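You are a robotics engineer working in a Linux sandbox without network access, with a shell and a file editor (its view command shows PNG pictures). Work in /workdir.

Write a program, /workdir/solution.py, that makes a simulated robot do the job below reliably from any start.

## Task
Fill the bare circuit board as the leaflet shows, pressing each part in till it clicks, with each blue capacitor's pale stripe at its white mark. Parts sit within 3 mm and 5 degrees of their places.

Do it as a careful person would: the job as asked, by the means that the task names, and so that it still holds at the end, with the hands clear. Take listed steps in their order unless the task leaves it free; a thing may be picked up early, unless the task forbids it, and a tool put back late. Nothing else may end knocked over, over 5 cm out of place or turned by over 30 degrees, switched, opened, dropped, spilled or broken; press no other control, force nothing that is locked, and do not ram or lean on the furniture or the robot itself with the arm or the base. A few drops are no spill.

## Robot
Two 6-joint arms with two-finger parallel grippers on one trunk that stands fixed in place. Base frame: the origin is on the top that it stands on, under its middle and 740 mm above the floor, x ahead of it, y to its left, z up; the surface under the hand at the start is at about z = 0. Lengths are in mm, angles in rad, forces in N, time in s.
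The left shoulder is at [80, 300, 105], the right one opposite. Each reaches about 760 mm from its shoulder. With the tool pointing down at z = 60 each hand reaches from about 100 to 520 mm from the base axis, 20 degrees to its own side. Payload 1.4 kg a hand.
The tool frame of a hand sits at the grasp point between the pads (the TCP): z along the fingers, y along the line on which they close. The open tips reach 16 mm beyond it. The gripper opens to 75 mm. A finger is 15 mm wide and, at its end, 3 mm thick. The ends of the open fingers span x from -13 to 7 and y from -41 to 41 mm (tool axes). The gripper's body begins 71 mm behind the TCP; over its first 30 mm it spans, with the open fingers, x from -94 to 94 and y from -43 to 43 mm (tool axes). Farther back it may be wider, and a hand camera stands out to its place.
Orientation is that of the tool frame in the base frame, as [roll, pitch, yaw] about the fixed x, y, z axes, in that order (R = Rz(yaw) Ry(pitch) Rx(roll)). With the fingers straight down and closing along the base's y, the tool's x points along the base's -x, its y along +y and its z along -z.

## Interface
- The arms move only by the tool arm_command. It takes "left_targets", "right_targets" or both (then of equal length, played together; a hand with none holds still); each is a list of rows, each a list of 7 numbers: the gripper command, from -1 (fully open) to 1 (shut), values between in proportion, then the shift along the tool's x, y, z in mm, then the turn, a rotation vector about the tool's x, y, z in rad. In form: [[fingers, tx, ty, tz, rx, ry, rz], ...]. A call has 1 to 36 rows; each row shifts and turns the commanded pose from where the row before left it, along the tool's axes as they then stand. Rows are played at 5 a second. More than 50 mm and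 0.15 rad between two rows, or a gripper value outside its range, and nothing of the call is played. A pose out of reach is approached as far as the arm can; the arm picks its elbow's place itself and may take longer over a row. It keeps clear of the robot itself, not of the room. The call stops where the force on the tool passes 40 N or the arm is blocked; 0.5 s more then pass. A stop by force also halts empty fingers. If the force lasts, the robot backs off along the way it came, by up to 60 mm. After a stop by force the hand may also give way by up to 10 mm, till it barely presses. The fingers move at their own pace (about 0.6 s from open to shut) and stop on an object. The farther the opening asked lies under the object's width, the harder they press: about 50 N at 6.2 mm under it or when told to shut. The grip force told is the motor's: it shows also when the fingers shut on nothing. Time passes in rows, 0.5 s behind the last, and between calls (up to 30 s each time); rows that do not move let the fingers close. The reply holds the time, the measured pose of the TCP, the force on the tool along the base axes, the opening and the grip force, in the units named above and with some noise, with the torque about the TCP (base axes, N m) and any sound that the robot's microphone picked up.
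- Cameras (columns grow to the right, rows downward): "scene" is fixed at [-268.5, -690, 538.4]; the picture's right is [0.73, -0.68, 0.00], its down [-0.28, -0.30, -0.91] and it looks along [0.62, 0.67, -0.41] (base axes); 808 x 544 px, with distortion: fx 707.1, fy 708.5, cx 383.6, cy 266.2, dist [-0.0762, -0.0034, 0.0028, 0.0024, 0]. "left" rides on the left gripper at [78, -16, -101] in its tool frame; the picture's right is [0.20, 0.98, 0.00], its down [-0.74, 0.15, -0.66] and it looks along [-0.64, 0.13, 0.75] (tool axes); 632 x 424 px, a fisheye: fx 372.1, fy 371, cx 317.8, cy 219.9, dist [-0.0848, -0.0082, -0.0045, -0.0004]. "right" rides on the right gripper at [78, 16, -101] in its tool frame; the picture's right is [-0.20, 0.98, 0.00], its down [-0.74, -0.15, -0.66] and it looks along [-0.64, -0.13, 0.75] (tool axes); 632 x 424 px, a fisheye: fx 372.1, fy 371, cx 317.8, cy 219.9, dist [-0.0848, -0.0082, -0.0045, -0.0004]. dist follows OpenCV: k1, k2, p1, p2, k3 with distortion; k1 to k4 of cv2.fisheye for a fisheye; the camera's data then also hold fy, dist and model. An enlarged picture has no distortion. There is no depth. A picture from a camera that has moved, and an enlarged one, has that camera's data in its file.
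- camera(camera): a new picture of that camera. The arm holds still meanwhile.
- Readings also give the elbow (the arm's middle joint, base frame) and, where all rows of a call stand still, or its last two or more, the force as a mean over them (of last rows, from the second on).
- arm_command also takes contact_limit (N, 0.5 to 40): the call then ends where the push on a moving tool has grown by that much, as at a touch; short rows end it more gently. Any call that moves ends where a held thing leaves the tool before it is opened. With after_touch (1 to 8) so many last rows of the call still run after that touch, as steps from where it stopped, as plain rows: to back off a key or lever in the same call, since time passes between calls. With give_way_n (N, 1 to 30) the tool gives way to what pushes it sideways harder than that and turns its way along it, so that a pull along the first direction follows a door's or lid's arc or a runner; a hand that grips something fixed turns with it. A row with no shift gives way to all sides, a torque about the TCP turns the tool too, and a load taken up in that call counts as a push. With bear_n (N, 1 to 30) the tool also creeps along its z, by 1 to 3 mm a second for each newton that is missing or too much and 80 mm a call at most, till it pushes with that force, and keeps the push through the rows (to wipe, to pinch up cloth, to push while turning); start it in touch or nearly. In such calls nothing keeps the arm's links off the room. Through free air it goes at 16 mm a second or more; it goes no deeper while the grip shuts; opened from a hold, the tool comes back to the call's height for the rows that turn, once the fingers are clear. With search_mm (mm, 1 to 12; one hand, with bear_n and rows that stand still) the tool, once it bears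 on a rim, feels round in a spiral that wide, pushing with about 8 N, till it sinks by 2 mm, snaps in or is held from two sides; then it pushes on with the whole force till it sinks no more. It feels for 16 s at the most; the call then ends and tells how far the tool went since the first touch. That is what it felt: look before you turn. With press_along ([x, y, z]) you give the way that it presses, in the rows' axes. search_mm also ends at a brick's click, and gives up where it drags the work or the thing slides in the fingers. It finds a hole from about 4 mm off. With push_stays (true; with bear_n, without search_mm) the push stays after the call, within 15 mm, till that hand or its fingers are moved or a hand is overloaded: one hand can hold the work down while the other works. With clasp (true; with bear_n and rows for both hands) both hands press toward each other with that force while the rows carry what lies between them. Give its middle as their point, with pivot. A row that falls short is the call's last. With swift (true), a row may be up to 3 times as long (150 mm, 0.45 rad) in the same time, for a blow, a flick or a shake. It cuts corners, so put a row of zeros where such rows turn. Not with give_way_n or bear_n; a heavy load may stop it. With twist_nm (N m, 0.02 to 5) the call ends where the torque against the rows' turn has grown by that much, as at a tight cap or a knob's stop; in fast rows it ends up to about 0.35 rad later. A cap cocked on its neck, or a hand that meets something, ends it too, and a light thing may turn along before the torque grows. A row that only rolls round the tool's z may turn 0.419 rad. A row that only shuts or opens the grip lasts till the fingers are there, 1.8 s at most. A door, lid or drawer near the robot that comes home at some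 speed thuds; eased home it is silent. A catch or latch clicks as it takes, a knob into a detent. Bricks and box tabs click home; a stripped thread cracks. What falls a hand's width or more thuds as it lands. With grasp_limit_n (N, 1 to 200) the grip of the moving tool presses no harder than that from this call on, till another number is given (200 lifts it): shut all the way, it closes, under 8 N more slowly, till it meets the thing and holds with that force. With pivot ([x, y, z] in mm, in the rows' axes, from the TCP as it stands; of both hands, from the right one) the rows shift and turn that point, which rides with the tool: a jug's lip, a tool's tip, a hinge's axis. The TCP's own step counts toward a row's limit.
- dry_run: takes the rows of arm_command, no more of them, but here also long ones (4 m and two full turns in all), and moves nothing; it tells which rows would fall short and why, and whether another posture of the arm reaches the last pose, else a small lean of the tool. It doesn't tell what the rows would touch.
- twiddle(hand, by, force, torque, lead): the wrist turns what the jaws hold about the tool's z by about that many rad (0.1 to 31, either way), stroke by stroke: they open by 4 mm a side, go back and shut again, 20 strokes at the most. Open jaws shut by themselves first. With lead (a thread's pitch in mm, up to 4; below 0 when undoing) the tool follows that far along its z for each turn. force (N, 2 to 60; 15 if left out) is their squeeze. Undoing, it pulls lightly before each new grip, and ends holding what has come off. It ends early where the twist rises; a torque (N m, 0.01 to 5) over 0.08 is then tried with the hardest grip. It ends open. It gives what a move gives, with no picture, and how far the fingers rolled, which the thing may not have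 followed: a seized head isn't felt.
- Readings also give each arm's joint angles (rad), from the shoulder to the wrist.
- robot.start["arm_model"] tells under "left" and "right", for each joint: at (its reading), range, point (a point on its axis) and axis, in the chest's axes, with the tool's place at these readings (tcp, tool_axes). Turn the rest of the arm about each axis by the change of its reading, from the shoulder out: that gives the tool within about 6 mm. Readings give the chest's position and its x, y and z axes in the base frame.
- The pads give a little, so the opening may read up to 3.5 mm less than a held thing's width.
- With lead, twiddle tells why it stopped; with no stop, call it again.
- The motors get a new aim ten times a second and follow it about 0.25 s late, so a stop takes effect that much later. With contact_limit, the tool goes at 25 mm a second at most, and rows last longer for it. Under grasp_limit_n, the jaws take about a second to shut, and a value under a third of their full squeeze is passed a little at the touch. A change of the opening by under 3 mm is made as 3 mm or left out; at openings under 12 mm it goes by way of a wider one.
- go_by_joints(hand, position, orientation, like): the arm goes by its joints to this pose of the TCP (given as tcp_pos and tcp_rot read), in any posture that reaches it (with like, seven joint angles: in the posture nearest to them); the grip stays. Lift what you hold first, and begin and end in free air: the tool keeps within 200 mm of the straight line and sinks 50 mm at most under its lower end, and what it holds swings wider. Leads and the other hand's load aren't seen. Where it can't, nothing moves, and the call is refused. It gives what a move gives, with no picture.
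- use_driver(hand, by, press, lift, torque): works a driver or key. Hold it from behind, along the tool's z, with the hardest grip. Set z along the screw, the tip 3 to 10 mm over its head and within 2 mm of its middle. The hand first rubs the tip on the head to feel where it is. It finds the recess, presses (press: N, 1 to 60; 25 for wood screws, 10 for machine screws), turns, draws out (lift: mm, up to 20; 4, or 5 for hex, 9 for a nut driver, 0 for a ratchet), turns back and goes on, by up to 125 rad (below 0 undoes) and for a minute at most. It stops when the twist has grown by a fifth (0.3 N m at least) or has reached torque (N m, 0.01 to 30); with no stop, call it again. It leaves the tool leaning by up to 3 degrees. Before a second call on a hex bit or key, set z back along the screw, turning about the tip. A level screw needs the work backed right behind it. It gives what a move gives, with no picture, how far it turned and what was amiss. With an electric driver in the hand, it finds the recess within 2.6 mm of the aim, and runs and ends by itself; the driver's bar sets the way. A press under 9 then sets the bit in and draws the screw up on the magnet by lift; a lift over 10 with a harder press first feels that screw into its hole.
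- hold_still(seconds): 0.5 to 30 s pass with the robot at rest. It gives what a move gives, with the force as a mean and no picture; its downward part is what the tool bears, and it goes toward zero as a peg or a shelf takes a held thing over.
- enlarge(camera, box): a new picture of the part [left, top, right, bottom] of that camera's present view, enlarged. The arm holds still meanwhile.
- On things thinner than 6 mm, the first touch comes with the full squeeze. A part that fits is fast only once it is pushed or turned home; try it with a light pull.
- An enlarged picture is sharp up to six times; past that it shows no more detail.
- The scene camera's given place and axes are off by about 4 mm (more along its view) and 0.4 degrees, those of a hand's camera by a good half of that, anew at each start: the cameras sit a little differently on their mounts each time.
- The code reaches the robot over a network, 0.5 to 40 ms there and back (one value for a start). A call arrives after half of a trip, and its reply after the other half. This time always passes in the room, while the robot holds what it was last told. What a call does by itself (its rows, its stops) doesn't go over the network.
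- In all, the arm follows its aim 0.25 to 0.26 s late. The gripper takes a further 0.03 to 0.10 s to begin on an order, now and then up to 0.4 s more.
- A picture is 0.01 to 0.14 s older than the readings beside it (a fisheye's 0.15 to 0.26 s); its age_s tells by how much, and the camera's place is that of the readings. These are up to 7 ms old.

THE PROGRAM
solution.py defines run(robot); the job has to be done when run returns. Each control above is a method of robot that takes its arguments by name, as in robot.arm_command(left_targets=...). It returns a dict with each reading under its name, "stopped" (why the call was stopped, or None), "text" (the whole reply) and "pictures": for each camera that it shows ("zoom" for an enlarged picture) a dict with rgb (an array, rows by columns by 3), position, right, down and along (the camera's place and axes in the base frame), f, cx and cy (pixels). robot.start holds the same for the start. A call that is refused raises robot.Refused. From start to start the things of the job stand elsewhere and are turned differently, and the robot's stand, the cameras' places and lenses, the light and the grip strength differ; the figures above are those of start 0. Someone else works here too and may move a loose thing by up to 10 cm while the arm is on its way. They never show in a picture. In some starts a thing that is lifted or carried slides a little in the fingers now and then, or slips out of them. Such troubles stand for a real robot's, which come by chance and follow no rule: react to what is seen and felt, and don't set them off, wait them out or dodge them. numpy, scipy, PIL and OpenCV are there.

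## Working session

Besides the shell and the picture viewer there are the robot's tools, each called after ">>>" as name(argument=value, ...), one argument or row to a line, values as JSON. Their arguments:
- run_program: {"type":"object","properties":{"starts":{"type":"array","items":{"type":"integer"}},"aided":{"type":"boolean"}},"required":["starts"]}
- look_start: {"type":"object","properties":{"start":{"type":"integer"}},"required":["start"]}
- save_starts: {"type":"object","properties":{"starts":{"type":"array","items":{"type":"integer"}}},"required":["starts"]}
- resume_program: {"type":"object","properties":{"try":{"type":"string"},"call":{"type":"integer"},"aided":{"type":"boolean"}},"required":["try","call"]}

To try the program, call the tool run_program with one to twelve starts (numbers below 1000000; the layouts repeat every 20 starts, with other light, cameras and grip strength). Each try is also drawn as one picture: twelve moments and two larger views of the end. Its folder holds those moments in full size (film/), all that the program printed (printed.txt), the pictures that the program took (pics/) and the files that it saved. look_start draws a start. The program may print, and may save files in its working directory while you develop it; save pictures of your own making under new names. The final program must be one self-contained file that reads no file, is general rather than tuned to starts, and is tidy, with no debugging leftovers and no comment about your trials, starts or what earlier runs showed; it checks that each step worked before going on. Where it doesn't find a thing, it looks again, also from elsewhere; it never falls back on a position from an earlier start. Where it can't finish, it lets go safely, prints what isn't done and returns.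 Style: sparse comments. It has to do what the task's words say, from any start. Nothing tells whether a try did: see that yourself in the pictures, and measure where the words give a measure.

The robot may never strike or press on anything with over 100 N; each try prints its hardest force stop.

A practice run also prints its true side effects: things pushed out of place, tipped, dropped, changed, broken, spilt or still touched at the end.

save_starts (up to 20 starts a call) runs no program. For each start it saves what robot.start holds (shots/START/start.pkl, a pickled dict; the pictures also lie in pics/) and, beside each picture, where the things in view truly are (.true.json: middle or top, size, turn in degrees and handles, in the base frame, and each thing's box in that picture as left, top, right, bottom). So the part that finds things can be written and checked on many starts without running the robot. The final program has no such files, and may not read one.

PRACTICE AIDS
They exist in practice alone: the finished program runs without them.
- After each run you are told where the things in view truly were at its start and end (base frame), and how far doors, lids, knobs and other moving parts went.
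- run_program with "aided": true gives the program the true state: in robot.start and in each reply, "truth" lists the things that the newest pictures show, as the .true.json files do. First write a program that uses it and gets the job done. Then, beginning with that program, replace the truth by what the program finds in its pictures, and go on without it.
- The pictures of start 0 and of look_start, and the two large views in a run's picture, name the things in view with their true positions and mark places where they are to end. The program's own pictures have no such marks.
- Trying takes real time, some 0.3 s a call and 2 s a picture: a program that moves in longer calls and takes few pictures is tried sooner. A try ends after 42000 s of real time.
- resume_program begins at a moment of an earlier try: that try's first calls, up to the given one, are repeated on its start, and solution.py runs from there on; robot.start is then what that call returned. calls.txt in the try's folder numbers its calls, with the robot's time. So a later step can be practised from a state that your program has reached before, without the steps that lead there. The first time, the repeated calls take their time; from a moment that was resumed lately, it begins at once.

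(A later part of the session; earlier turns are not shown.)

```bash
cd /workdir; d=$(ls -d runs/* | tail -1); cat $d/printed.txt; ls $d/pics | wc -l; head -5 $d/calls.txt
```

```text
1.8 cmd [ 400. -100.  150.] err [ -2.4 -63.5  -9.9] [0.49 0.   0.02] F [-1.4, -0.9, -1.5] None []
time_s: 1.8
left_tcp_pos: [395.5, 296.4, 116.6]
left_tcp_rot: [-3.138, -0.021, -3.142]
left_contact_force: [0.0, 0.4, 0.0]
left_ft_torque: [-0.06, 0.01, 0.03]
left_width: 75.1
left_finger_force: 0.0
left_joint angles: [0.007, 0.44, 0.0, 1.325, 1.398, 1.567, 0.007]
left_elbow: [191.9, 299.0, 343.9]
right_tcp_pos: [397.6, -163.5, 140.1]
right_tcp_rot: [3.133, 0.0, 3.142]
right_contact_force: [-1.4, -0.9, -1.5]
right_ft_torque: [0.02, -0.05, 0.02]
right_width: 75.1
right_finger_force: 0.0
right_joint angles: [0.34, 0.548, 0.0, 1.065, 1.527, 1.562, 0.34]
right_elbow: [209.1, -246.9, 330.0]
right hand out of reach, approached as far as the arm can: row 6 (row 6: joint 4 at its end (1 is at the shoulder); short by 13.0 mm and 0.0 rad)
right joints allow a turn about the tool's z of: [1.745, -2.443]
chest position: [-0.1, 0.0, 105.1]
chest axes: [[1.0, 0.0, 0.0], [0.0, 1.0, 0.0], [0.0, 0.0, 1.0]]
2.5 cmd [ 400. -100.  150.] err [ -2.4 -63.4 -10. ] [0.49 0.   0.02] F [-1.9, -0.9, -0.1] None []
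3.2 cmd [ 400. -100.  150.] err [ -2.4 -63.4 -10. ] [0.49 0.   0.02] F [-1.9, 0.0, -0.6] None []
3.9 cmd [ 401. -100.  150.] err [ -2.3 -63.2 -10.2] [0.49 0.11 0.02] F [-2.9, -1.5, -1.0] None []
4.6 cmd [ 402. -100.  150.] err [ -2.5 -63.1 -10.5] [ 0.49  0.23 -0.02] F [-3.5, -1.3, -2.2] None []
5.3 cmd [ 403. -100.  150.] err [ -2.8 -62.8 -10.7] [ 0.49  0.11 -0.02] F [-1.1, -0.9, -1.1] None []
6.0 cmd [ 404. -100.  150.] err [ -2.8 -62.7 -11.2] [ 0.49  0.11 -0.02] F [-0.9, -0.7, -1.5] None []
6.7 cmd [ 405. -100.  150.] err [ -3.4 -62.7 -11.5] [ 0.49  0.11 -0.02] F [-2.1, -1.5, -0.8] None []
7.4 cmd [ 406. -100.  150.] err [ -3.5 -62.6 -11.6] [ 0.49  0.11 -0.09] F [-0.2, -1.1, -1.2] None []
8.2 cmd [ 405. -100.  150.] err [ -2.5 -62.6 -11.6] [ 0.49  0.11 -0.09] F [-1.0, -0.6, 0.0] None []
8.9 cmd [ 404. -100.  150.] err [ -2.  -62.2 -11.9] [ 0.49  0.23 -0.02] F [-0.6, 0.1, -0.3] None []
9.6 cmd [ 403. -100.  150.] err [ -2.  -62.4 -12.5] [ 0.44  0.29 -0.02] F [1.6, 0.2, 1.1] None []
10.3 cmd [ 402. -100.  150.] err [ -2.  -62.1 -13. ] [0.43 0.52 0.02] F [0.6, 0.1, 1.2] None []
11.0 cmd [ 401. -100.  150.] err [ -1.  -62.2 -13.1] [0.43 0.63 0.02] F [1.9, 0.0, 2.0] None []
11.7 cmd [ 400. -100.  150.] err [ -1.7 -62.2 -12.6] [ 0.32  0.63 -0.03] F [1.1, -0.2, 0.7] None []
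12.4 cmd [400. -99. 150.] err [ -1.7 -63.3 -12.6] [ 0.32  0.63 -0.03] F [1.3, 0.1, 0.8] None []
13.1 cmd [400. -98. 150.] err [ -2.6 -62.6 -13.1] [ 0.32  0.74 -0.03] F [-1.5, 0.1, 0.3] None []
13.8 cmd [400. -97. 150.] err [ -3.1 -62.5 -12.8] [ 0.32  0.74 -0.03] F [-0.2, 0.0, -0.5] None []
14.6 cmd [400. -96. 150.] err [ -2.7 -62.3 -12.1] [ 0.38  0.52 -0.04] F [-0.1, -0.4, -1.3] None []
15.3 cmd [400. -95. 150.] err [ -2.8 -62.  -12. ] [ 0.38  0.4  -0.04] F [0.5, -0.1, -0.3] None []
16.0 cmd [400. -94. 150.] err [ -3.3 -62.1 -11.9] [ 0.38  0.4  -0.04] F [-0.5, -0.4, -0.1] None []
16.7 cmd [400. -95. 150.] err [ -2.9 -62.2 -12.1] [ 0.38  0.52 -0.09] F [-2.5, -0.7, -1.1] None []
17.4 cmd [400. -96. 150.] err [ -2.9 -61.2 -11.9] [ 0.38  0.4  -0.09] F [-0.6, -0.1, -1.0] None []
18.1 cmd [400. -97. 150.] err [ -2.7 -60.4 -11.9] [ 0.38  0.4  -0.09] F [1.2, 0.0, -0.3] None []
18.8 cmd [400. -98. 150.] err [ -2.5 -60.  -11.8] [ 0.38  0.4  -0.09] F [0.7, -0.2, 1.1] None []
19.5 cmd [400. -99. 150.] err [ -2.4 -59.6 -12.1] [ 0.38  0.4  -0.09] F [0.7, 1.5, 0.1] None []
20.4 cmd [ 400. -100.  150.] err [ -2.5 -59.9 -11.8] [ 0.38  0.4  -0.09] F [3.5, 1.6, 2.7] None []
21.2 cmd [ 400. -100.  151.] err [ -2.8 -60.1 -13. ] [ 0.32  0.63 -0.09] F [0.6, 1.2, 0.4] None []
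21.9 cmd [ 400. -100.  152.] err [ -2.7 -60.  -14. ] [ 0.38  0.63 -0.09] F [0.8, 0.2, 0.0] None []
22.6 cmd [ 400. -100.  153.] err [ -3.  -60.3 -14. ] [ 0.38  0.4  -0.09] F [2.2, 1.3, 0.8] None []
23.3 cmd [ 400. -100.  154.] err [ -3.1 -60.3 -15.1] [ 0.38  0.4  -0.09] F [0.9, 1.0, 0.2] None []
24.0 cmd [ 400. -100.  155.] err [ -3.4 -60.5 -16. ] [ 0.38  0.52 -0.09] F [-0.1, 0.5, 0.0] None []
24.7 cmd [ 400. -100.  156.] err [ -3.4 -60.5 -17. ] [ 0.38  0.52 -0.09] F [0.6, 0.0, -0.3] None []
25.4 cmd [ 400. -100.  155.] err [ -3.3 -60.4 -15.5] [ 0.38  0.29 -0.09] F [1.3, 0.3, 0.1] None []
26.1 cmd [ 400. -100.  154.] err [ -3.9 -60.5 -16.1] [ 0.38  0.52 -0.09] F [1.0, -0.2, 0.8] None []
26.9 cmd [ 400. -100.  153.] err [ -3.5 -60.4 -15.2] [ 0.38  0.4  -0.09] F [0.8, 0.2, 1.0] None []
27.6 cmd [ 400. -100.  152.] err [ -3.6 -60.3 -15.6] [ 0.38  0.4  -0.09] F [0.6, 0.4, 1.3] None []
28.3 cmd [ 400. -100.  151.] err [ -3.3 -60.7 -15.8] [ 0.38  0.4  -0.09] F [1.0, 0.7, 0.5] None []
29.0 cmd [ 400. -100.  150.] err [ -3.4 -60.7 -14.7] [ 0.38  0.4  -0.09] F [1.8, 0.2, 0.8] None []
taken ['stopped', 'text', 'taken', 'pictures']
time_s: 30.5
left_tcp_pos: [395.6, 296.4, 116.6]
left_tcp_rot: [-3.138, -0.021, -3.142]
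left_contact_force: [-0.2, -0.1, 0.1]
left_mean force: [0.01, 0.13, -0.01]
left_ft_torque: [0.0, 0.0, -0.01]
left_width: 75.1
left_finger_force: 0.0
left_joint angles: [0.007, 0.44, 0.0, 1.325, 1.398, 1.567, 0.007]
left_elbow: [191.9, 299.0, 343.9]
right_tcp_pos: [396.6, -160.7, 135.3]
right_tcp_rot: [3.135, -0.007, 3.14]
right_contact_force: [1.6, 1.7, 0.2]
right_mean force: [1.24, 0.54, 0.42]
right_ft_torque: [0.01, 0.01, 0.0]
right_width: 75.1
right_finger_force: 0.1
right_joint angles: [0.347, 0.552, 0.0, 1.079, 1.517, 1.562, 0.349]
right_elbow: [209.0, -245.9, 330.0]
chest position: [-0.1, 0.0, 105.1]
chest axes: [[1.0, 0.0, 0.0], [0.0, 1.0, 0.0], [0.0, 0.0, 1.0]] ['stopped', 'text', 'time_s', 'left_tcp_pos', 'left_tcp_rot', 'left_contact_force', 'left_mean force', 'left_ft_torque', 'left_width', 'left_finger_force', 'left_joint angles', 'left_elbow', 'right_tcp_pos', 'right_tcp_rot', 'right_contact_force', 'right_mean force', 'right_ft_torque', 'right_width', 'right_finger_force', 'right_joint angles', 'right_elbow', 'chest position', 'chest axes', 'pictures']
right hand would fall short: row 1 (row 1: joint 4 at its end (1 is at the shoulder); short by 1.0 mm and 0.873 rad; no clear posture reaches the last pose from here)
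every row is in reach
Traceback (most recent call last):
  File "solution.py", line 34, in run
    print(robot.go_by_joints(hand='right',position=[400,0,120],orientation=[np.pi,0,np.pi])['text'])
          ~~~~~~~~~~~~~~~~~~^^^^^^^^^^^^^^^^^^^^^^^^^^^^^^^^^^^^^^^^^^^^^^^^^^^^^^^^^^^^^^^
Refused: it found no way there; nothing moved
8
1 1.8 s arm_command
2 2.5 s arm_command
3 3.2 s arm_command
4 3.9 s arm_command
5 4.6 s arm_command
```

```bash
cd /workdir; mkdir -p dev; cat > dev/k0.py <<'E'
import pickle,numpy as np
from scipy.spatial.transform import Rotation as Rot
np.set_printoptions(precision=2,suppress=True,linewidth=150)
for s in (0,8,3):
  d=pickle.load(open(f'shots/{s}/start.pkl','rb'))
  for h in ('left','right'):
    m=d['arm_model'][h]; idx=[0,1,3,4,5,6]
    P=np.array(m['point'])[idx]+d['chest position']; A=np.array(m['axis'])[idx]; A/=np.linalg.norm(A,axis=1)[:,None]; q0=np.array(m['at'])[idx]
    T0=np.eye(4); T0[:3,:3]=np.array(m['tool_axes']).T; T0[:3,3]=np.array(m['tcp'])+d['chest position']
    def fk(q):
        T=np.eye(4); pts=[];axs=[]
        for i in range(6):
            pts.append(T[:3,:3]@P[i]+T[:3,3]); axs.append(T[:3,:3]@A[i])
            E=np.eye(4); E[:3,:3]=Rot.from_rotvec(A[i]*(q[i]-q0[i])).as_matrix(); E[:3,3]=P[i]-E[:3,:3]@P[i]; T=T@E
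        return T@T0,np.array(pts),np.array(axs)
    T,p,a=fk(np.array([0,0,np.pi/2,np.pi/2,np.pi/2,0]))
    print(s,h); print(np.hstack([p,a])); print(T[:3])
    if s==8 and h=='right':
        T=fk(np.array([0.347, 0.552, 1.079, 1.517, 1.562, 0.349]))[0]; print(T[:3,3],Rot.from_matrix(T[:3,:3]).as_euler('xyz'))
E
python3 dev/k0.py
```

```text
0 left
[[ 59.9  300.    64.2    0.     0.    -1.  ]
 [ 79.9  299.94 105.1    0.     1.     0.  ]
 [ 79.9  299.92 369.18   0.     1.     0.  ]
 [324.83 299.98 429.18   0.     1.    -0.  ]
 [364.36 299.95 355.12   1.    -0.    -0.  ]
 [324.83 299.99 319.86  -0.    -0.     1.  ]]
[[ -1.    -0.     0.   280.84]
 [ -0.     1.     0.   299.97]
 [ -0.     0.    -1.   188.79]]
0 right
[[  59.9  -300.     64.2     0.      0.      1.  ]
 [  79.9  -299.95  105.1     0.      1.      0.  ]
 [  79.92 -299.93  369.1     0.      1.     -0.  ]
 [ 324.88 -299.96  429.13    0.      1.      0.  ]
 [ 364.38 -300.06  355.22   -1.      0.     -0.  ]
 [ 324.88 -300.07  319.9     0.     -0.     -1.  ]]
[[  -1.      0.      0.    280.87]
 [   0.      1.     -0.   -300.02]
 [   0.     -0.     -1.    188.86]]
8 left
[[ 59.9  300.    64.2    0.     0.    -1.  ]
 [ 79.9  299.94 105.1   -0.     1.     0.  ]
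 [ 79.89 299.94 369.12  -0.     1.    -0.  ]
 [324.83 299.94 429.13  -0.     1.     0.  ]
 [364.38 300.02 355.13   1.     0.     0.  ]
 [324.9  300.05 319.8    0.     0.     1.  ]]
[[ -1.    -0.    -0.   280.92]
 [ -0.     1.    -0.   299.98]
 [  0.    -0.    -1.   188.86]]
8 right
[[  59.9  -300.     64.2     0.      0.      1.  ]
 [  79.9  -299.95  105.1    -0.      1.      0.  ]
 [  79.87 -300.03  369.1    -0.      1.     -0.  ]
 [ 324.86 -300.02  429.13   -0.      1.      0.  ]
 [ 364.4  -300.    355.18   -1.     -0.     -0.  ]
 [ 324.84 -300.02  319.88    0.     -0.     -1.  ]]
[[  -1.      0.      0.    280.85]
 [   0.      1.     -0.   -300.01]
 [  -0.     -0.     -1.    188.9 ]]
[ 396.3  -160.79  135.26] [ 3.14 -0.01  3.14]
3 left
[[ 59.9  299.9   64.     0.     0.    -1.  ]
 [ 79.9  299.92 104.9   -0.     1.     0.  ]
 [ 79.85 299.91 368.97  -0.     1.    -0.  ]
 [324.81 299.85 428.98  -0.     1.    -0.  ]
 [364.4  299.88 354.91   1.     0.     0.  ]
 [324.85 299.84 319.66  -0.    -0.     1.  ]]
[[ -1.     0.     0.   280.89]
 [  0.     1.     0.   299.88]
 [ -0.     0.    -1.   188.62]]
3 right
[[  59.9  -300.1    64.      0.      0.      1.  ]
 [  79.9  -300.05  104.9     0.      1.      0.  ]
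 [  79.87 -300.12  368.9     0.      1.     -0.  ]
 [ 324.88 -300.1   428.91    0.      1.      0.  ]
 [ 364.43 -300.09  354.87   -1.     -0.      0.  ]
 [ 324.89 -300.13  319.57   -0.     -0.     -1.  ]]
[[  -1.      0.     -0.    280.89]
 [   0.      1.     -0.   -300.1 ]
 [   0.     -0.     -1.    188.61]]
```

```bash
cd /workdir; cat > dev/base0.py <<'E'
import numpy as np, cv2, pickle, time
from scipy.spatial.transform import Rotation as Rot
np.set_printoptions(precision=2,suppress=True,linewidth=170)
SIDE={'left':1,'right':-1}
LO=np.array([-2.58,-1.535,0.035,-1.535,-1.535,-2.059]); HI=np.array([2.58,2.059,3.054,1.535,1.535,2.059])
R0=np.diag([-1.,1,-1])
def rx(a): c,s=np.cos(a),np.sin(a); return np.array([[1,0,0],[0,c,-s],[0,s,c]])
def ry(a): c,s=np.cos(a),np.sin(a); return np.array([[c,0,s],[0,1,0],[-s,0,c]])
def rz(a): c,s=np.cos(a),np.sin(a); return np.array([[c,-s,0],[s,c,0],[0,0,1]])
def tf(R=np.eye(3),p=(0,0,0)):
    T=np.eye(4); T[:3,:3]=R; T[:3,3]=p; return T
inv=np.linalg.inv
def fk(h,q):
    R=rz(q[0]); p=np.array([59.9,300*SIDE[h],105.])+R@[20,0,0]
    R=R@ry(q[1]); p=p+R@[0,0,264]
    R=R@ry(q[2]-np.pi/2); p=p+R@[245,0,60]
    R=R@ry(q[3]-np.pi/2); p=p+R@[0,0,-74]
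    R=R@rx(q[4])@rz(q[5])@R0
    return tf(R,p+R@[44,0,166.3])
def ik(h,T):
    R=T[:3,:3]; W=T[:3,3]-R@[44,0,166.3]-[59.9,300*SIDE[h],105.]
    q1=np.arctan2(W[1],W[0]); M=rz(-q1)@R@R0
    q5=np.arcsin(np.clip(-M[1,2],-1,1)); ph=np.arctan2(M[0,2],M[2,2]); q6=np.arctan2(M[1,0],M[1,1])
    r=np.hypot(W[0],W[1])-20+74*np.sin(ph); z=W[2]+74*np.cos(ph)
    L2=np.hypot(245,60); d=np.hypot(r,z); c=(264**2+d*d-L2**2)/(2*264*d)
    if abs(c)>1: return None
    q2=np.arctan2(r,z)-np.arccos(c)
    f=np.arctan2(-(z-264*np.cos(q2)),r-264*np.sin(q2))+np.arctan2(60,245)
    return np.array([q1,q2,f-q2+np.pi/2,ph-f+np.pi/2,q5,q6])
def margin(q): return -9 if q is None else min((q-LO).min(),(HI-q).min())
def pose(r,h): return tf(Rot.from_euler('xyz',r[h+'_tcp_rot']).as_matrix(),r[h+'_tcp_pos'])
def joints(r,h):
    j=r[h+'_joint angles']; s=-SIDE[h]
    return np.array([s*j[0],j[1],j[3],j[4],-s*(j[5]-np.pi/2),-s*j[6]])
def mk(p,yaw=0,pitch=0,roll=0,spin=0):
    d=np.radians; return tf(rz(d(yaw))@ry(-d(pitch))@rx(d(roll))@rz(d(spin))@R0,p)
def row(A,B,g):
    d=inv(A)@B; return [float(g),*map(float,d[:3,3]),*map(float,Rot.from_matrix(d[:3,:3]).as_rotvec())]
def grip(w): return float(np.clip(1-2*w/75,-1,1))
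class Arm:
    def __init__(s,robot,h):
        s.robot,s.h=robot,h; s.r=robot.start; s.cmd=pose(s.r,h); s.g=-1; s.log=[]
    @property
    def T(s): return pose(s.r,s.h)
    def play(s,Ts,**k):
        rows=[]
        for T in Ts: rows.append(row(s.cmd,T,s.g)); s.cmd=T
        for i in range(0,len(rows),36):
            s.r=s.robot.arm_command(**{s.h+'_targets':rows[i:i+36]},**k)
            ex=[l for l in s.r['text'].split('\n') if not l.split(':')[0] in s.r and 'joints allow' not in l]
            if s.r['stopped'] or ex: print(s.h,s.r['stopped'],ex)
        return s.r
    def goj(s,T,step=35,**k):
        a,b=ik(s.h,s.cmd),ik(s.h,T); assert margin(b)>0,(b,T)
        n=1
        while True:
            Ts=[s.cmd]+[fk(s.h,a+(b-a)*(i+1)/n) for i in range(n)]
            rs=np.array([row(A,B,0) for A,B in zip(Ts,Ts[1:])])
            if np.linalg.norm(rs[:,1:4],axis=1).max()<step and np.linalg.norm(rs[:,4:],axis=1).max()<0.14: break
            n+=1
        return s.play(Ts[1:],**k)
    def gol(s,T,step=25,**k):
        A=s.cmd; rv=Rot.from_matrix(A[:3,:3].T@T[:3,:3]).as_rotvec(); dp=T[:3,3]-A[:3,3]
        n=int(max(1,np.ceil(np.linalg.norm(dp)/step),np.ceil(np.linalg.norm(rv)/0.13)))
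        return s.play([tf(A[:3,:3]@Rot.from_rotvec(rv*(i+1)/n).as_matrix(),A[:3,3]+dp*(i+1)/n) for i in range(n)],**k)
    def width(s,w,**k):
        s.g=grip(w); return s.play([s.cmd],**k)
    def err(s):
        return s.T[:3,3]-s.cmd[:3,3],np.degrees(Rot.from_matrix(s.T[:3,:3]@s.cmd[:3,:3].T).as_rotvec())
E
cat > dev/t.py <<'E'
exec(open('dev/base0.py').read())
d=pickle.load(open('shots/8/start.pkl','rb'))
for h in SIDE:
    print(joints(d,h).round(3),ik(h,pose(d,h)).round(3),fk(h,joints(d,h))[:3,3],pose(d,h)[:3,3])
q=np.array([.3,.5,1.2,.7,.4,-1]); print(ik('left',fk('left',q)))
print(ik('right',mk([350,-50,200],30,45)),ik('right',mk([330,-30,250],0,85,0,0)),ik('left',mk([300,130,200],-60,45)))
E
python3 dev/t.py
```

```text
[-0.01  0.44  1.32  1.4  -0.    0.01] [-0.01  0.44  1.32  1.4  -0.    0.01] [395.17 296.71 116.14] [395.6 296.6 116.6]
[ 0.01  0.45  1.29  1.43  0.   -0.01] [ 0.01  0.45  1.29  1.43  0.   -0.01] [ 396.23 -296.62  121.24] [ 395.9 -296.5  121.4]
[ 0.3  0.5  1.2  0.7  0.4 -1. ]
[ 0.77 -0.09  1.76  0.69 -0.17 -0.17] [ 1.19 -0.19  2.16 -0.16 -1.18 -0.21] [-0.45 -0.37  1.96  0.86 -0.41 -0.45]
```

```bash
cd /workdir; cat > dev/e2.py <<'E'
def run(robot):
    rng=np.random.default_rng(1); log=[]
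    A={h:Arm(robot,h) for h in SIDE}
    B=np.array([403,30,33.])
    def shot(a,tag,cam=None,box=None):
        cam=cam or a.h
        p=(robot.enlarge(camera=cam,box=box)['pictures']['zoom'] if box else robot.camera(camera=cam)['pictures'][cam])
        log.append(dict(tag=tag,h=a.h,cam=cam,cmd=a.cmd.copy(),r={k:v for k,v in a.r.items() if k not in('pictures','text')},pic=p))
    for h in ('right','left'):
        a=A[h]; home=a.cmd.copy(); n=0; s=SIDE[h]
        a.goj(mk([330,250*s,190],-10*s,30))
        while n<18:
            T=mk(B+[rng.uniform(-120,40),rng.uniform(-40,120)*s,rng.uniform(90,200)],rng.uniform(10,70)*-s,rng.uniform(-5,45),rng.uniform(-30,30),rng.uniform(-90,90))
            if margin(ik(h,T))<0.08: continue
            c=T[:3,:3]@[78,-16*s,-101]+T[:3,3]; ax=T[:3,:3]@[-0.45,0.13*s,0.88]
            v=B-c
            if v@ax/np.linalg.norm(v)<0.93 or c[2]<130: continue
            n+=1; a.goj(T); a.play([T,T]); shot(a,'cal')
            print(n,*a.err(),a.r[h+'_contact_force'])
        T=mk(B+[-10,20*s,70],-40*s,15,0,30*s); a.goj(T); q=ik(h,T)
        if h=='right':
          for j in range(6):
            for sg in (1,-1):
                d=np.zeros(6); d[j]=sg*(0.06 if j<3 else 0.1)
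                a.play([fk(h,q+d)]*2+[fk(h,q+d*.5),T,T,T]); shot(a,'bl'); print(j,sg,(ik(h,a.T)-q).round(4)*1000)
        a.goj(mk([330,250*s,190],-10*s,30))
    a=A['right']; a.goj(mk([300,-450,150],-30,10))
    for w in (75,40,12,0):
        a.width(w); shot(a,'finger'); shot(a,'finger',box=[200,110,460,290]); print(a.r['right_width'],a.r['right_finger_force'])
    pickle.dump(log,open('log.pkl','wb'))
E
cat dev/base0.py dev/e2.py > solution.py
```

```text
(no output)
```

>>> run_program(
  starts=[8],
  aided=true,
)

```text
start 8: the program ran to its end; ended at 158 s after 151 calls; force stops 0; side effects: none; picture: runs/006_start8/film.png
truly, at the start (base frame, mm): cartridge fuse middle [546.0, -221.0, 20.0], turned -33.0 degrees; red header middle [198.0, 16.0, 5.0], turned 26.0 degrees; film capacitor middle [429.0, 227.0, 21.0], turned -171.0 degrees; film capacitor middle [362.0, -254.0, 21.0], turned 6.0 degrees; power relay middle [193.0, 215.0, 14.0], turned 78.0 degrees; cement resistor middle [193.0, 126.0, 5.0], turned 1.0 degrees; cement resistor middle [522.0, 125.0, 20.0], turned -4.0 degrees; finned rectifier middle [395.0, -286.0, 14.0], turned 10.0 degrees; ring choke middle [472.0, -285.0, 17.0], turned -47.0 degrees; electrolytic capacitor middle [543.0, 281.0, 31.0], turned 28.0 degrees; electrolytic capacitor middle [488.0, 190.0, 45.0], turned -90.0 degrees; electrolytic capacitor middle [502.0, -168.0, 30.0], turned -63.0 degrees; electrolytic capacitor middle [528.0, -299.0, 15.0], turned -102.0 degrees; bare board middle [403.0, 30.0, 38.0], turned -90.0 degrees; board kit pallet middle [493.0, 30.0, 20.0], turned -90.0 degrees; leaflet middle [664.0, 30.0, 148.0], turned -90.0 degrees
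truly, at the end (base frame, mm): cartridge fuse middle [546.0, -221.0, 20.0], turned -33.0 degrees; white header middle [562.0, 301.0, 20.0], turned -56.0 degrees; red header middle [198.0, 16.0, 5.0], turned 26.0 degrees; film capacitor middle [429.0, 227.0, 21.0], turned -171.0 degrees; film capacitor middle [362.0, -254.0, 21.0], turned 6.0 degrees; power relay middle [193.0, 215.0, 14.0], turned 78.0 degrees; cement resistor middle [193.0, 126.0, 5.0], turned 1.0 degrees; cement resistor middle [522.0, 125.0, 20.0], turned -4.0 degrees; finned rectifier middle [395.0, -286.0, 14.0], turned 10.0 degrees; ring choke middle [472.0, -285.0, 17.0], turned -47.0 degrees; electrolytic capacitor middle [543.0, 281.0, 31.0], turned 28.0 degrees; electrolytic capacitor middle [488.0, 190.0, 45.0], turned -90.0 degrees; electrolytic capacitor middle [502.0, -168.0, 30.0], turned -63.0 degrees; electrolytic capacitor middle [528.0, -299.0, 15.0], turned -102.0 degrees; bare board middle [403.0, 30.0, 38.0], turned -90.0 degrees; board kit pallet middle [493.0, 30.0, 20.0], turned -90.0 degrees
3 [-0.67 -0.27  1.02] [-0.48 -0.35  0.31] [-0.7, 0.1, -0.9]
4 [-0.    1.99  0.43] [-0.03  0.48  0.23] [1.5, 0.8, 0.7]
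5 [-2.19 -0.61  0.19] [-0.09  0.19 -0.18] [-0.9, 0.4, -0.2]
6 [ 0.03 -0.95 -0.13] [-0.03  0.33  0.22] [1.1, -0.4, -0.7]
7 [-1.59  0.09  0.91] [ 0.33 -0.27  0.73] [-1.9, -0.9, 0.2]
8 [-0.33 -0.15 -0.61] [-0.49 -0.08  0.32] [1.3, 1.3, 0.1]
9 [-0.4 -0.7  0.7] [ 0.32 -0.05 -0.14] [0.0, -1.4, -0.5]
10 [ 1.39  0.47 -1.26] [-0.2  -0.33  0.56] [0.0, -0.5, -0.6]
11 [-0.38 -0.1  -0.15] [-0.    0.72 -0.06] [-0.1, 0.0, 0.2]
12 [-1.6  -0.07  1.26] [-0.3  -0.29  0.42] [-1.3, -1.7, -1.0]
13 [ 1.17  0.66 -0.5 ] [-0.67 -0.2   0.44] [0.4, 0.2, -0.6]
14 [ 0.01 -1.47  2.35] [0.26 0.07 0.12] [0.1, -0.5, 0.0]
15 [-1.65  0.09  0.61] [-0.43 -0.26 -0.17] [-1.0, 0.4, -0.9]
16 [-0.16  0.24 -1.84] [ 0.18  0.23 -0.29] [0.3, -0.2, -0.3]
17 [-0.72 -0.67  4.43] [ 0.15 -0.73 -0.21] [0.8, 0.9, 1.1]
18 [-0.66  0.28 -0.78] [-0.47  0.25  0.02] [0.5, 1.1, 0.8]
0 1 [ 4.6 -3.2 -0.7  4.4 -2.8 -0.2]
0 -1 [-1.3 -5.4  3.1  0.6 -2.7  0.8]
1 1 [-0.2 10.  -1.7  2.4 -2.2  0.3]
1 -1 [ 0.4 -7.8  1.2  0.8 -1.5  1.5]
2 1 [ 0.4 -2.7 -3.3  5.4 -0.8  0.9]
2 -1 [ 0.8 -1.6 -5.   1.6 -1.1  1.1]
3 1 [-1.2 -1.7 -3.   8.5  1.6 -0.2]
3 -1 [ 0.6  0.8 -0.2 -2.   1.4  2.7]
4 1 [ 1.4  0.4 -0.2  2.6  3.7  1.2]
4 -1 [ 1.9 -1.   1.9  3.5 -9.3  1.4]
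5 1 [-0.2  0.9 -2.5  6.6 -0.8  5.8]
5 -1 [ 1.2 -3.2  7.1 -2.7 -1.5 -5.9]
1 [-1.7   3.02 -1.27] [ 0.58 -0.02  0.28] [-0.7, 0.8, -1.8]
2 [ 0.78 -0.35 -0.61] [-0.25  0.11  0.36] [0.6, -0.1, 1.2]
3 [ 0.2   1.9  -0.02] [ 0.15 -0.4   0.64] [-0.4, 0.6, -0.2]
4 [-1.03  0.14  0.41] [ 0.3  -0.34 -0.38] [-0.7, 0.4, -0.5]
5 [ 0.28 -0.21 -0.89] [-0.19  0.24  0.36] [1.2, -0.5, 0.7]
6 [-0.82  0.22 -1.17] [ 0.49  0.22 -0.25] [0.4, -0.3, 0.7]
7 [-1.64  1.43 -0.89] [0.19 0.28 0.22] [-0.4, 0.2, -0.3]
8 [ 0.04  0.79 -2.29] [-0.5   0.25  0.41] [0.0, 1.2, -0.8]
9 [-1.85  0.9   1.24] [-0.15 -0.14  0.24] [-1.6, 1.4, -0.4]
10 [ 0.4   0.44 -1.88] [ 0.17  0.29 -0.14] [-0.8, -1.1, -0.1]
11 [ 0.26  0.38 -2.88] [0.65 0.39 0.29] [0.4, -0.1, -1.3]
12 [0.25 0.9  0.92] [-0.12 -0.05  0.  ] [0.5, 0.1, 1.2]
13 [ 0.81  0.52 -0.37] [-0.18  0.43  0.18] [0.6, -1.3, -0.3]
14 [-0.47  0.05 -0.7 ] [ 0.18 -0.07 -0.29] [-1.4, 0.2, -0.3]
15 [ 0.59 -0.81 -0.29] [-0.1   0.06 -0.38] [0.6, -0.1, 0.1]
16 [-0.23  0.94 -0.09] [-0.31  0.02  0.55] [-0.7, 0.7, -1.1]
17 [-0.16 -2.24 -1.03] [-0.04  0.68 -0.45] [1.4, -0.5, 0.6]
18 [-0.22  0.88 -0.05] [ 0.13 -0.27 -0.25] [-1.0, 0.5, -0.2]
75.1 0.1
40.1 0.1
11.9 0.0
0.0 42.6
```

```bash
cd /workdir; d=$(ls -d runs/* | tail -1); head -32 $d/printed.txt; ls $d
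```

```text
1 [ 0.41 -1.53  0.44] [-0.08  0.01 -0.12] [0.2, 0.4, 0.4]
2 [-0.67 -0.47  2.07] [0.29 0.08 0.09] [0.3, -0.7, -0.3]
3 [-0.67 -0.27  1.02] [-0.48 -0.35  0.31] [-0.7, 0.1, -0.9]
4 [-0.    1.99  0.43] [-0.03  0.48  0.23] [1.5, 0.8, 0.7]
5 [-2.19 -0.61  0.19] [-0.09  0.19 -0.18] [-0.9, 0.4, -0.2]
6 [ 0.03 -0.95 -0.13] [-0.03  0.33  0.22] [1.1, -0.4, -0.7]
7 [-1.59  0.09  0.91] [ 0.33 -0.27  0.73] [-1.9, -0.9, 0.2]
8 [-0.33 -0.15 -0.61] [-0.49 -0.08  0.32] [1.3, 1.3, 0.1]
9 [-0.4 -0.7  0.7] [ 0.32 -0.05 -0.14] [0.0, -1.4, -0.5]
10 [ 1.39  0.47 -1.26] [-0.2  -0.33  0.56] [0.0, -0.5, -0.6]
11 [-0.38 -0.1  -0.15] [-0.    0.72 -0.06] [-0.1, 0.0, 0.2]
12 [-1.6  -0.07  1.26] [-0.3  -0.29  0.42] [-1.3, -1.7, -1.0]
13 [ 1.17  0.66 -0.5 ] [-0.67 -0.2   0.44] [0.4, 0.2, -0.6]
14 [ 0.01 -1.47  2.35] [0.26 0.07 0.12] [0.1, -0.5, 0.0]
15 [-1.65  0.09  0.61] [-0.43 -0.26 -0.17] [-1.0, 0.4, -0.9]
16 [-0.16  0.24 -1.84] [ 0.18  0.23 -0.29] [0.3, -0.2, -0.3]
17 [-0.72 -0.67  4.43] [ 0.15 -0.73 -0.21] [0.8, 0.9, 1.1]
18 [-0.66  0.28 -0.78] [-0.47  0.25  0.02] [0.5, 1.1, 0.8]
0 1 [ 4.6 -3.2 -0.7  4.4 -2.8 -0.2]
0 -1 [-1.3 -5.4  3.1  0.6 -2.7  0.8]
1 1 [-0.2 10.  -1.7  2.4 -2.2  0.3]
1 -1 [ 0.4 -7.8  1.2  0.8 -1.5  1.5]
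2 1 [ 0.4 -2.7 -3.3  5.4 -0.8  0.9]
2 -1 [ 0.8 -1.6 -5.   1.6 -1.1  1.1]
3 1 [-1.2 -1.7 -3.   8.5  1.6 -0.2]
3 -1 [ 0.6  0.8 -0.2 -2.   1.4  2.7]
4 1 [ 1.4  0.4 -0.2  2.6  3.7  1.2]
4 -1 [ 1.9 -1.   1.9  3.5 -9.3  1.4]
5 1 [-0.2  0.9 -2.5  6.6 -0.8  5.8]
5 -1 [ 1.2 -3.2  7.1 -2.7 -1.5 -5.9]
1 [-1.7   3.02 -1.27] [ 0.58 -0.02  0.28] [-0.7, 0.8, -1.8]
2 [ 0.78 -0.35 -0.61] [-0.25  0.11  0.36] [0.6, -0.1, 1.2]
calls.txt
film
film.png
log.pkl
pics
printed.txt
solution.py
```

```bash
cd /workdir; P=runs/006_start8/pics; ls $P | grep png | tr '\n' ' ' | cut -c1-900; python3 - <<'E'
import pickle,cv2,numpy as np
L=pickle.load(open('runs/006_start8/log.pkl','rb'))
f=[l['pic']['rgb'][...,::-1] for l in L if l['tag']=='finger']
c=[l['pic']['rgb'][...,::-1] for l in L if l['tag']!='finger']
print([x.shape for x in f])
cv2.imwrite('a.png',np.vstack([np.hstack([c[0],c[5]]),np.hstack([c[18],c[33]])]))
g=[cv2.resize(x,(632,424)) for x in f]
cv2.imwrite('b.png',np.vstack([np.hstack([g[2],g[3]]),np.hstack([g[4],g[5]])]))
E
```

```text
000_left.png 000_right.png 000_scene.png 005_right.png 008_right.png 012_right.png 015_right.png 019_right.png 022_right.png 026_right.png 029_right.png 033_right.png 037_right.png 040_right.png 044_right.png 048_right.png 051_right.png 055_right.png 058_right.png 062_right.png 065_right.png 069_right.png 071_right.png 074_right.png 076_right.png 078_right.png 081_right.png 083_right.png 085_right.png 088_right.png 090_right.png 092_right.png 095_right.png 101_left.png 104_left.png 108_left.png 112_left.png 115_left.png 119_left.png 122_left.png 126_left.png 129_left.png 133_left.png 136_left.png 140_left.png 143_left.png 147_left.png 150_left.png 154_left.png 157_left.png 160_left.png 166_right.png 167_zoom.png 169_right.png 170_zoom.png 172_right.png 173_zoom.png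 175_right.png 176_zoom.png 
[(424, 632, 3), (632, 632, 3), (424, 632, 3), (632, 632, 3), (424, 632, 3), (632, 632, 3), (424, 632, 3), (632, 632, 3)]
```

View /workdir/a.png

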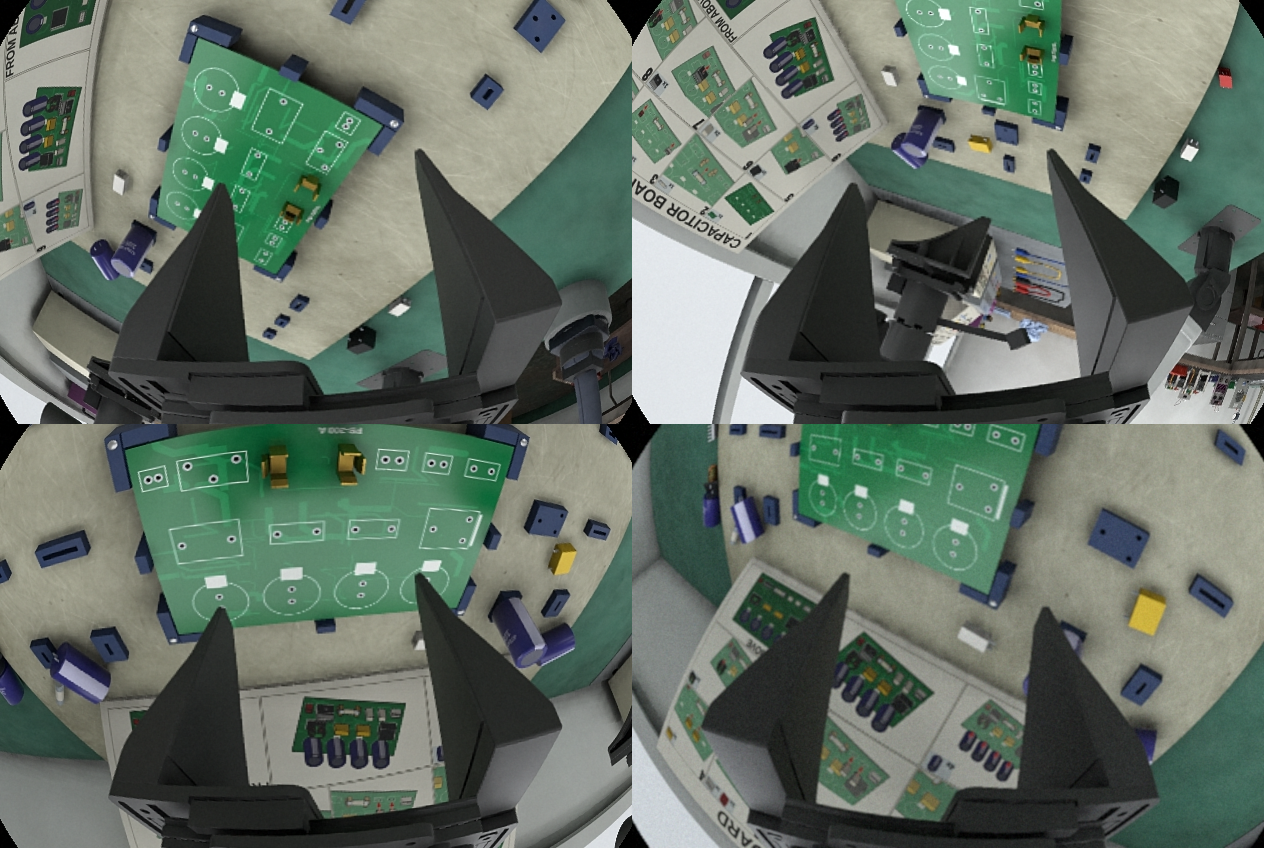

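View /workdir/b.png

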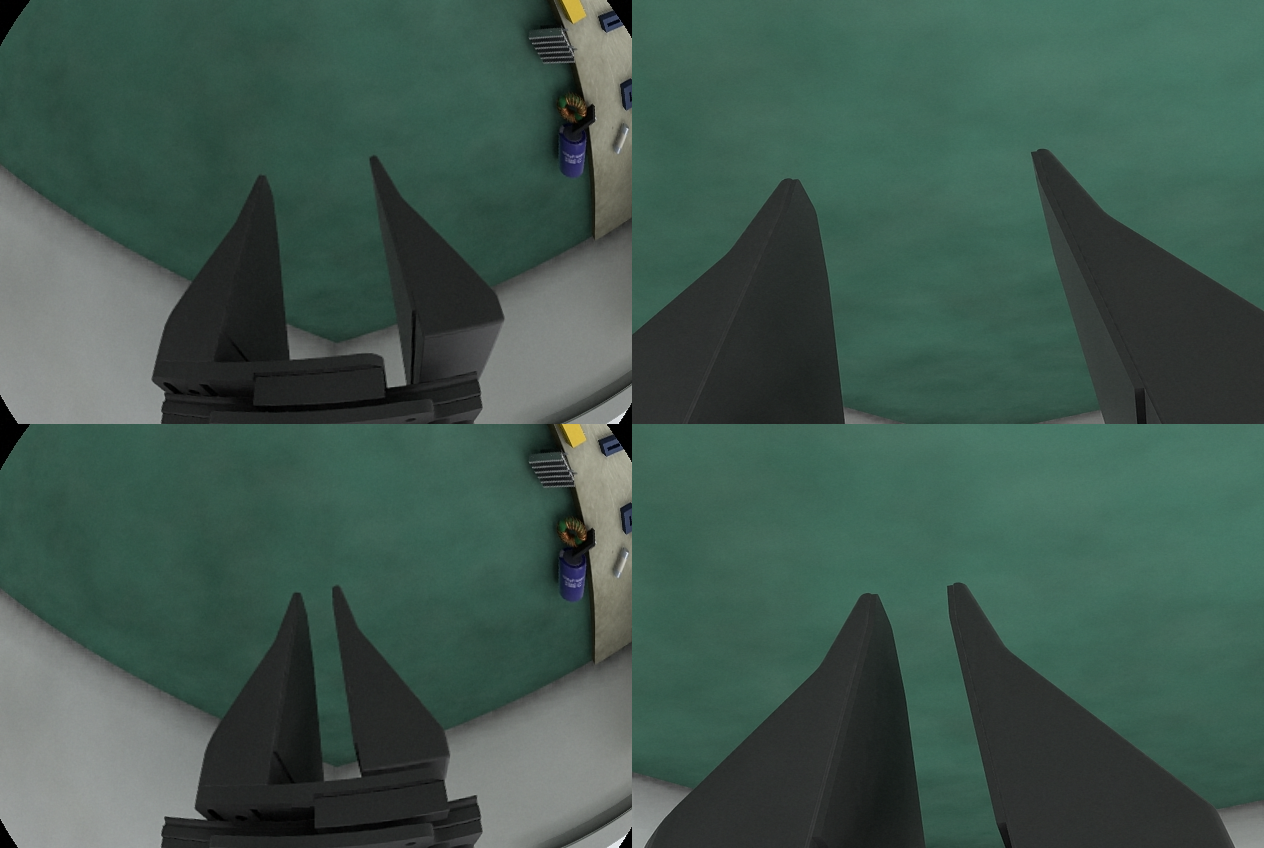

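```bash
cd /workdir; cat > dev/board0.py <<'E'
import cv2,numpy as np
from scipy import ndimage as ni
np.set_printoptions(precision=2,suppress=True,linewidth=170)
im=cv2.imread('runs/004_start8/pics/008_zoom.png').astype(np.float32)
c=np.array([[138,62],[728,108],[699,488],[88,438]],float)
gr=im[...,1]-np.maximum(im[...,0],im[...,2])*1.0
lines=[]
for i in range(4):
    a,b=c[i],c[(i+1)%4]; d=(b-a)/np.linalg.norm(b-a); n=np.array([d[1],-d[0]]); pts=[]
    for t in np.linspace(.18,.82,80):
        if abs(t-.5)<.08: continue
        p=a+(b-a)*t; s=np.arange(-6,6.01,.25)
        v=ni.map_coordinates(gr,[(p[1]+s*n[1]),(p[0]+s*n[0])],order=1); h=(v[:6].mean()+v[-6:].mean())/2
        k=np.argmax(v<h); pts.append(p+n*(s[k-1]+.25*(v[k-1]-h)/(v[k-1]-v[k])))
    l=cv2.fitLine(np.float32(pts),cv2.DIST_HUBER,0,.01,.01).ravel(); lines.append(np.cross([l[2],l[3],1],[l[2]+l[0],l[3]+l[1],1]))
cs=np.array([np.cross(lines[i-1],lines[i]) for i in range(4)]); cs=cs[:,:2]/cs[:,2:]; print(cs)
W=np.array([[65,95],[65,-95],[-65,-95],[-65,95]],float)
H=cv2.getPerspectiveTransform(np.float32(cs),np.float32(W))
S=8; A=np.array([[0,-S,110*S],[-S,0,80*S],[0,0,1.]])
w=cv2.warpPerspective(im,A@H,(220*S,160*S),flags=cv2.INTER_CUBIC); cv2.imwrite('a.png',w)
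g=w.mean(2); lab,n=ni.label(g<45)
for i in range(1,n+1):
    m=lab==i; a=m.sum()
    if 100<a<400:
        ring=ni.binary_dilation(m,iterations=7)&~ni.binary_dilation(m,iterations=3)
        if g[ring].mean()<140: continue
        mm=ni.binary_dilation(m,iterations=4); wt=np.clip(g[ring].mean()-g,0,None)*mm; y,x=ni.center_of_mass(wt)
        print(np.round([80-y/S,110-x/S],2),'dia',round(2*np.sqrt((mm&(g<105)).sum()/np.pi)/S,2))
E
python3 dev/board0.py
```

```text
[[137.47  60.98]
 [727.11 107.26]
 [699.78 489.58]
 [ 86.58 438.54]]
[ 45.97 -20.99] dia 2.26
[45.95 62.91] dia 2.23
[45.94 20.95] dia 2.26
[ 45.97 -62.9 ] dia 2.23
[ 36.01 -62.91] dia 2.26
[35.99 62.88] dia 2.22
[36.   20.94] dia 2.23
[ 35.99 -20.99] dia 2.25
[ 4.16 78.86] dia 2.24
[-3.78 31.91] dia 2.27
[-3.74 -8.02] dia 2.27
[ -3.74 -27.99] dia 2.26
[ -3.71 -76.87] dia 2.25
[-3.78 56.89] dia 2.24
[-3.76 11.94] dia 2.24
[ -3.73 -50.94] dia 2.26
[-11.76  78.84] dia 2.27
[-39.5  -55.93] dia 2.25
[-45.54  71.85] dia 2.29
[-45.54  53.38] dia 2.26
[-45.51  29.4 ] dia 2.28
[-45.45 -81.36] dia 2.24
[-45.43 -86.36] dia 2.25
[-45.55  83.85] dia 2.3
[-45.54  46.39] dia 2.22
[-45.52  22.42] dia 2.26
[-48.45 -44.96] dia 2.28
[-48.43 -66.91] dia 2.24[ WARN:0@0.494] global loadsave.cpp:1063 imwrite_ Unsupported depth image for selected encoder is fallbacked to CV_8U.
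```

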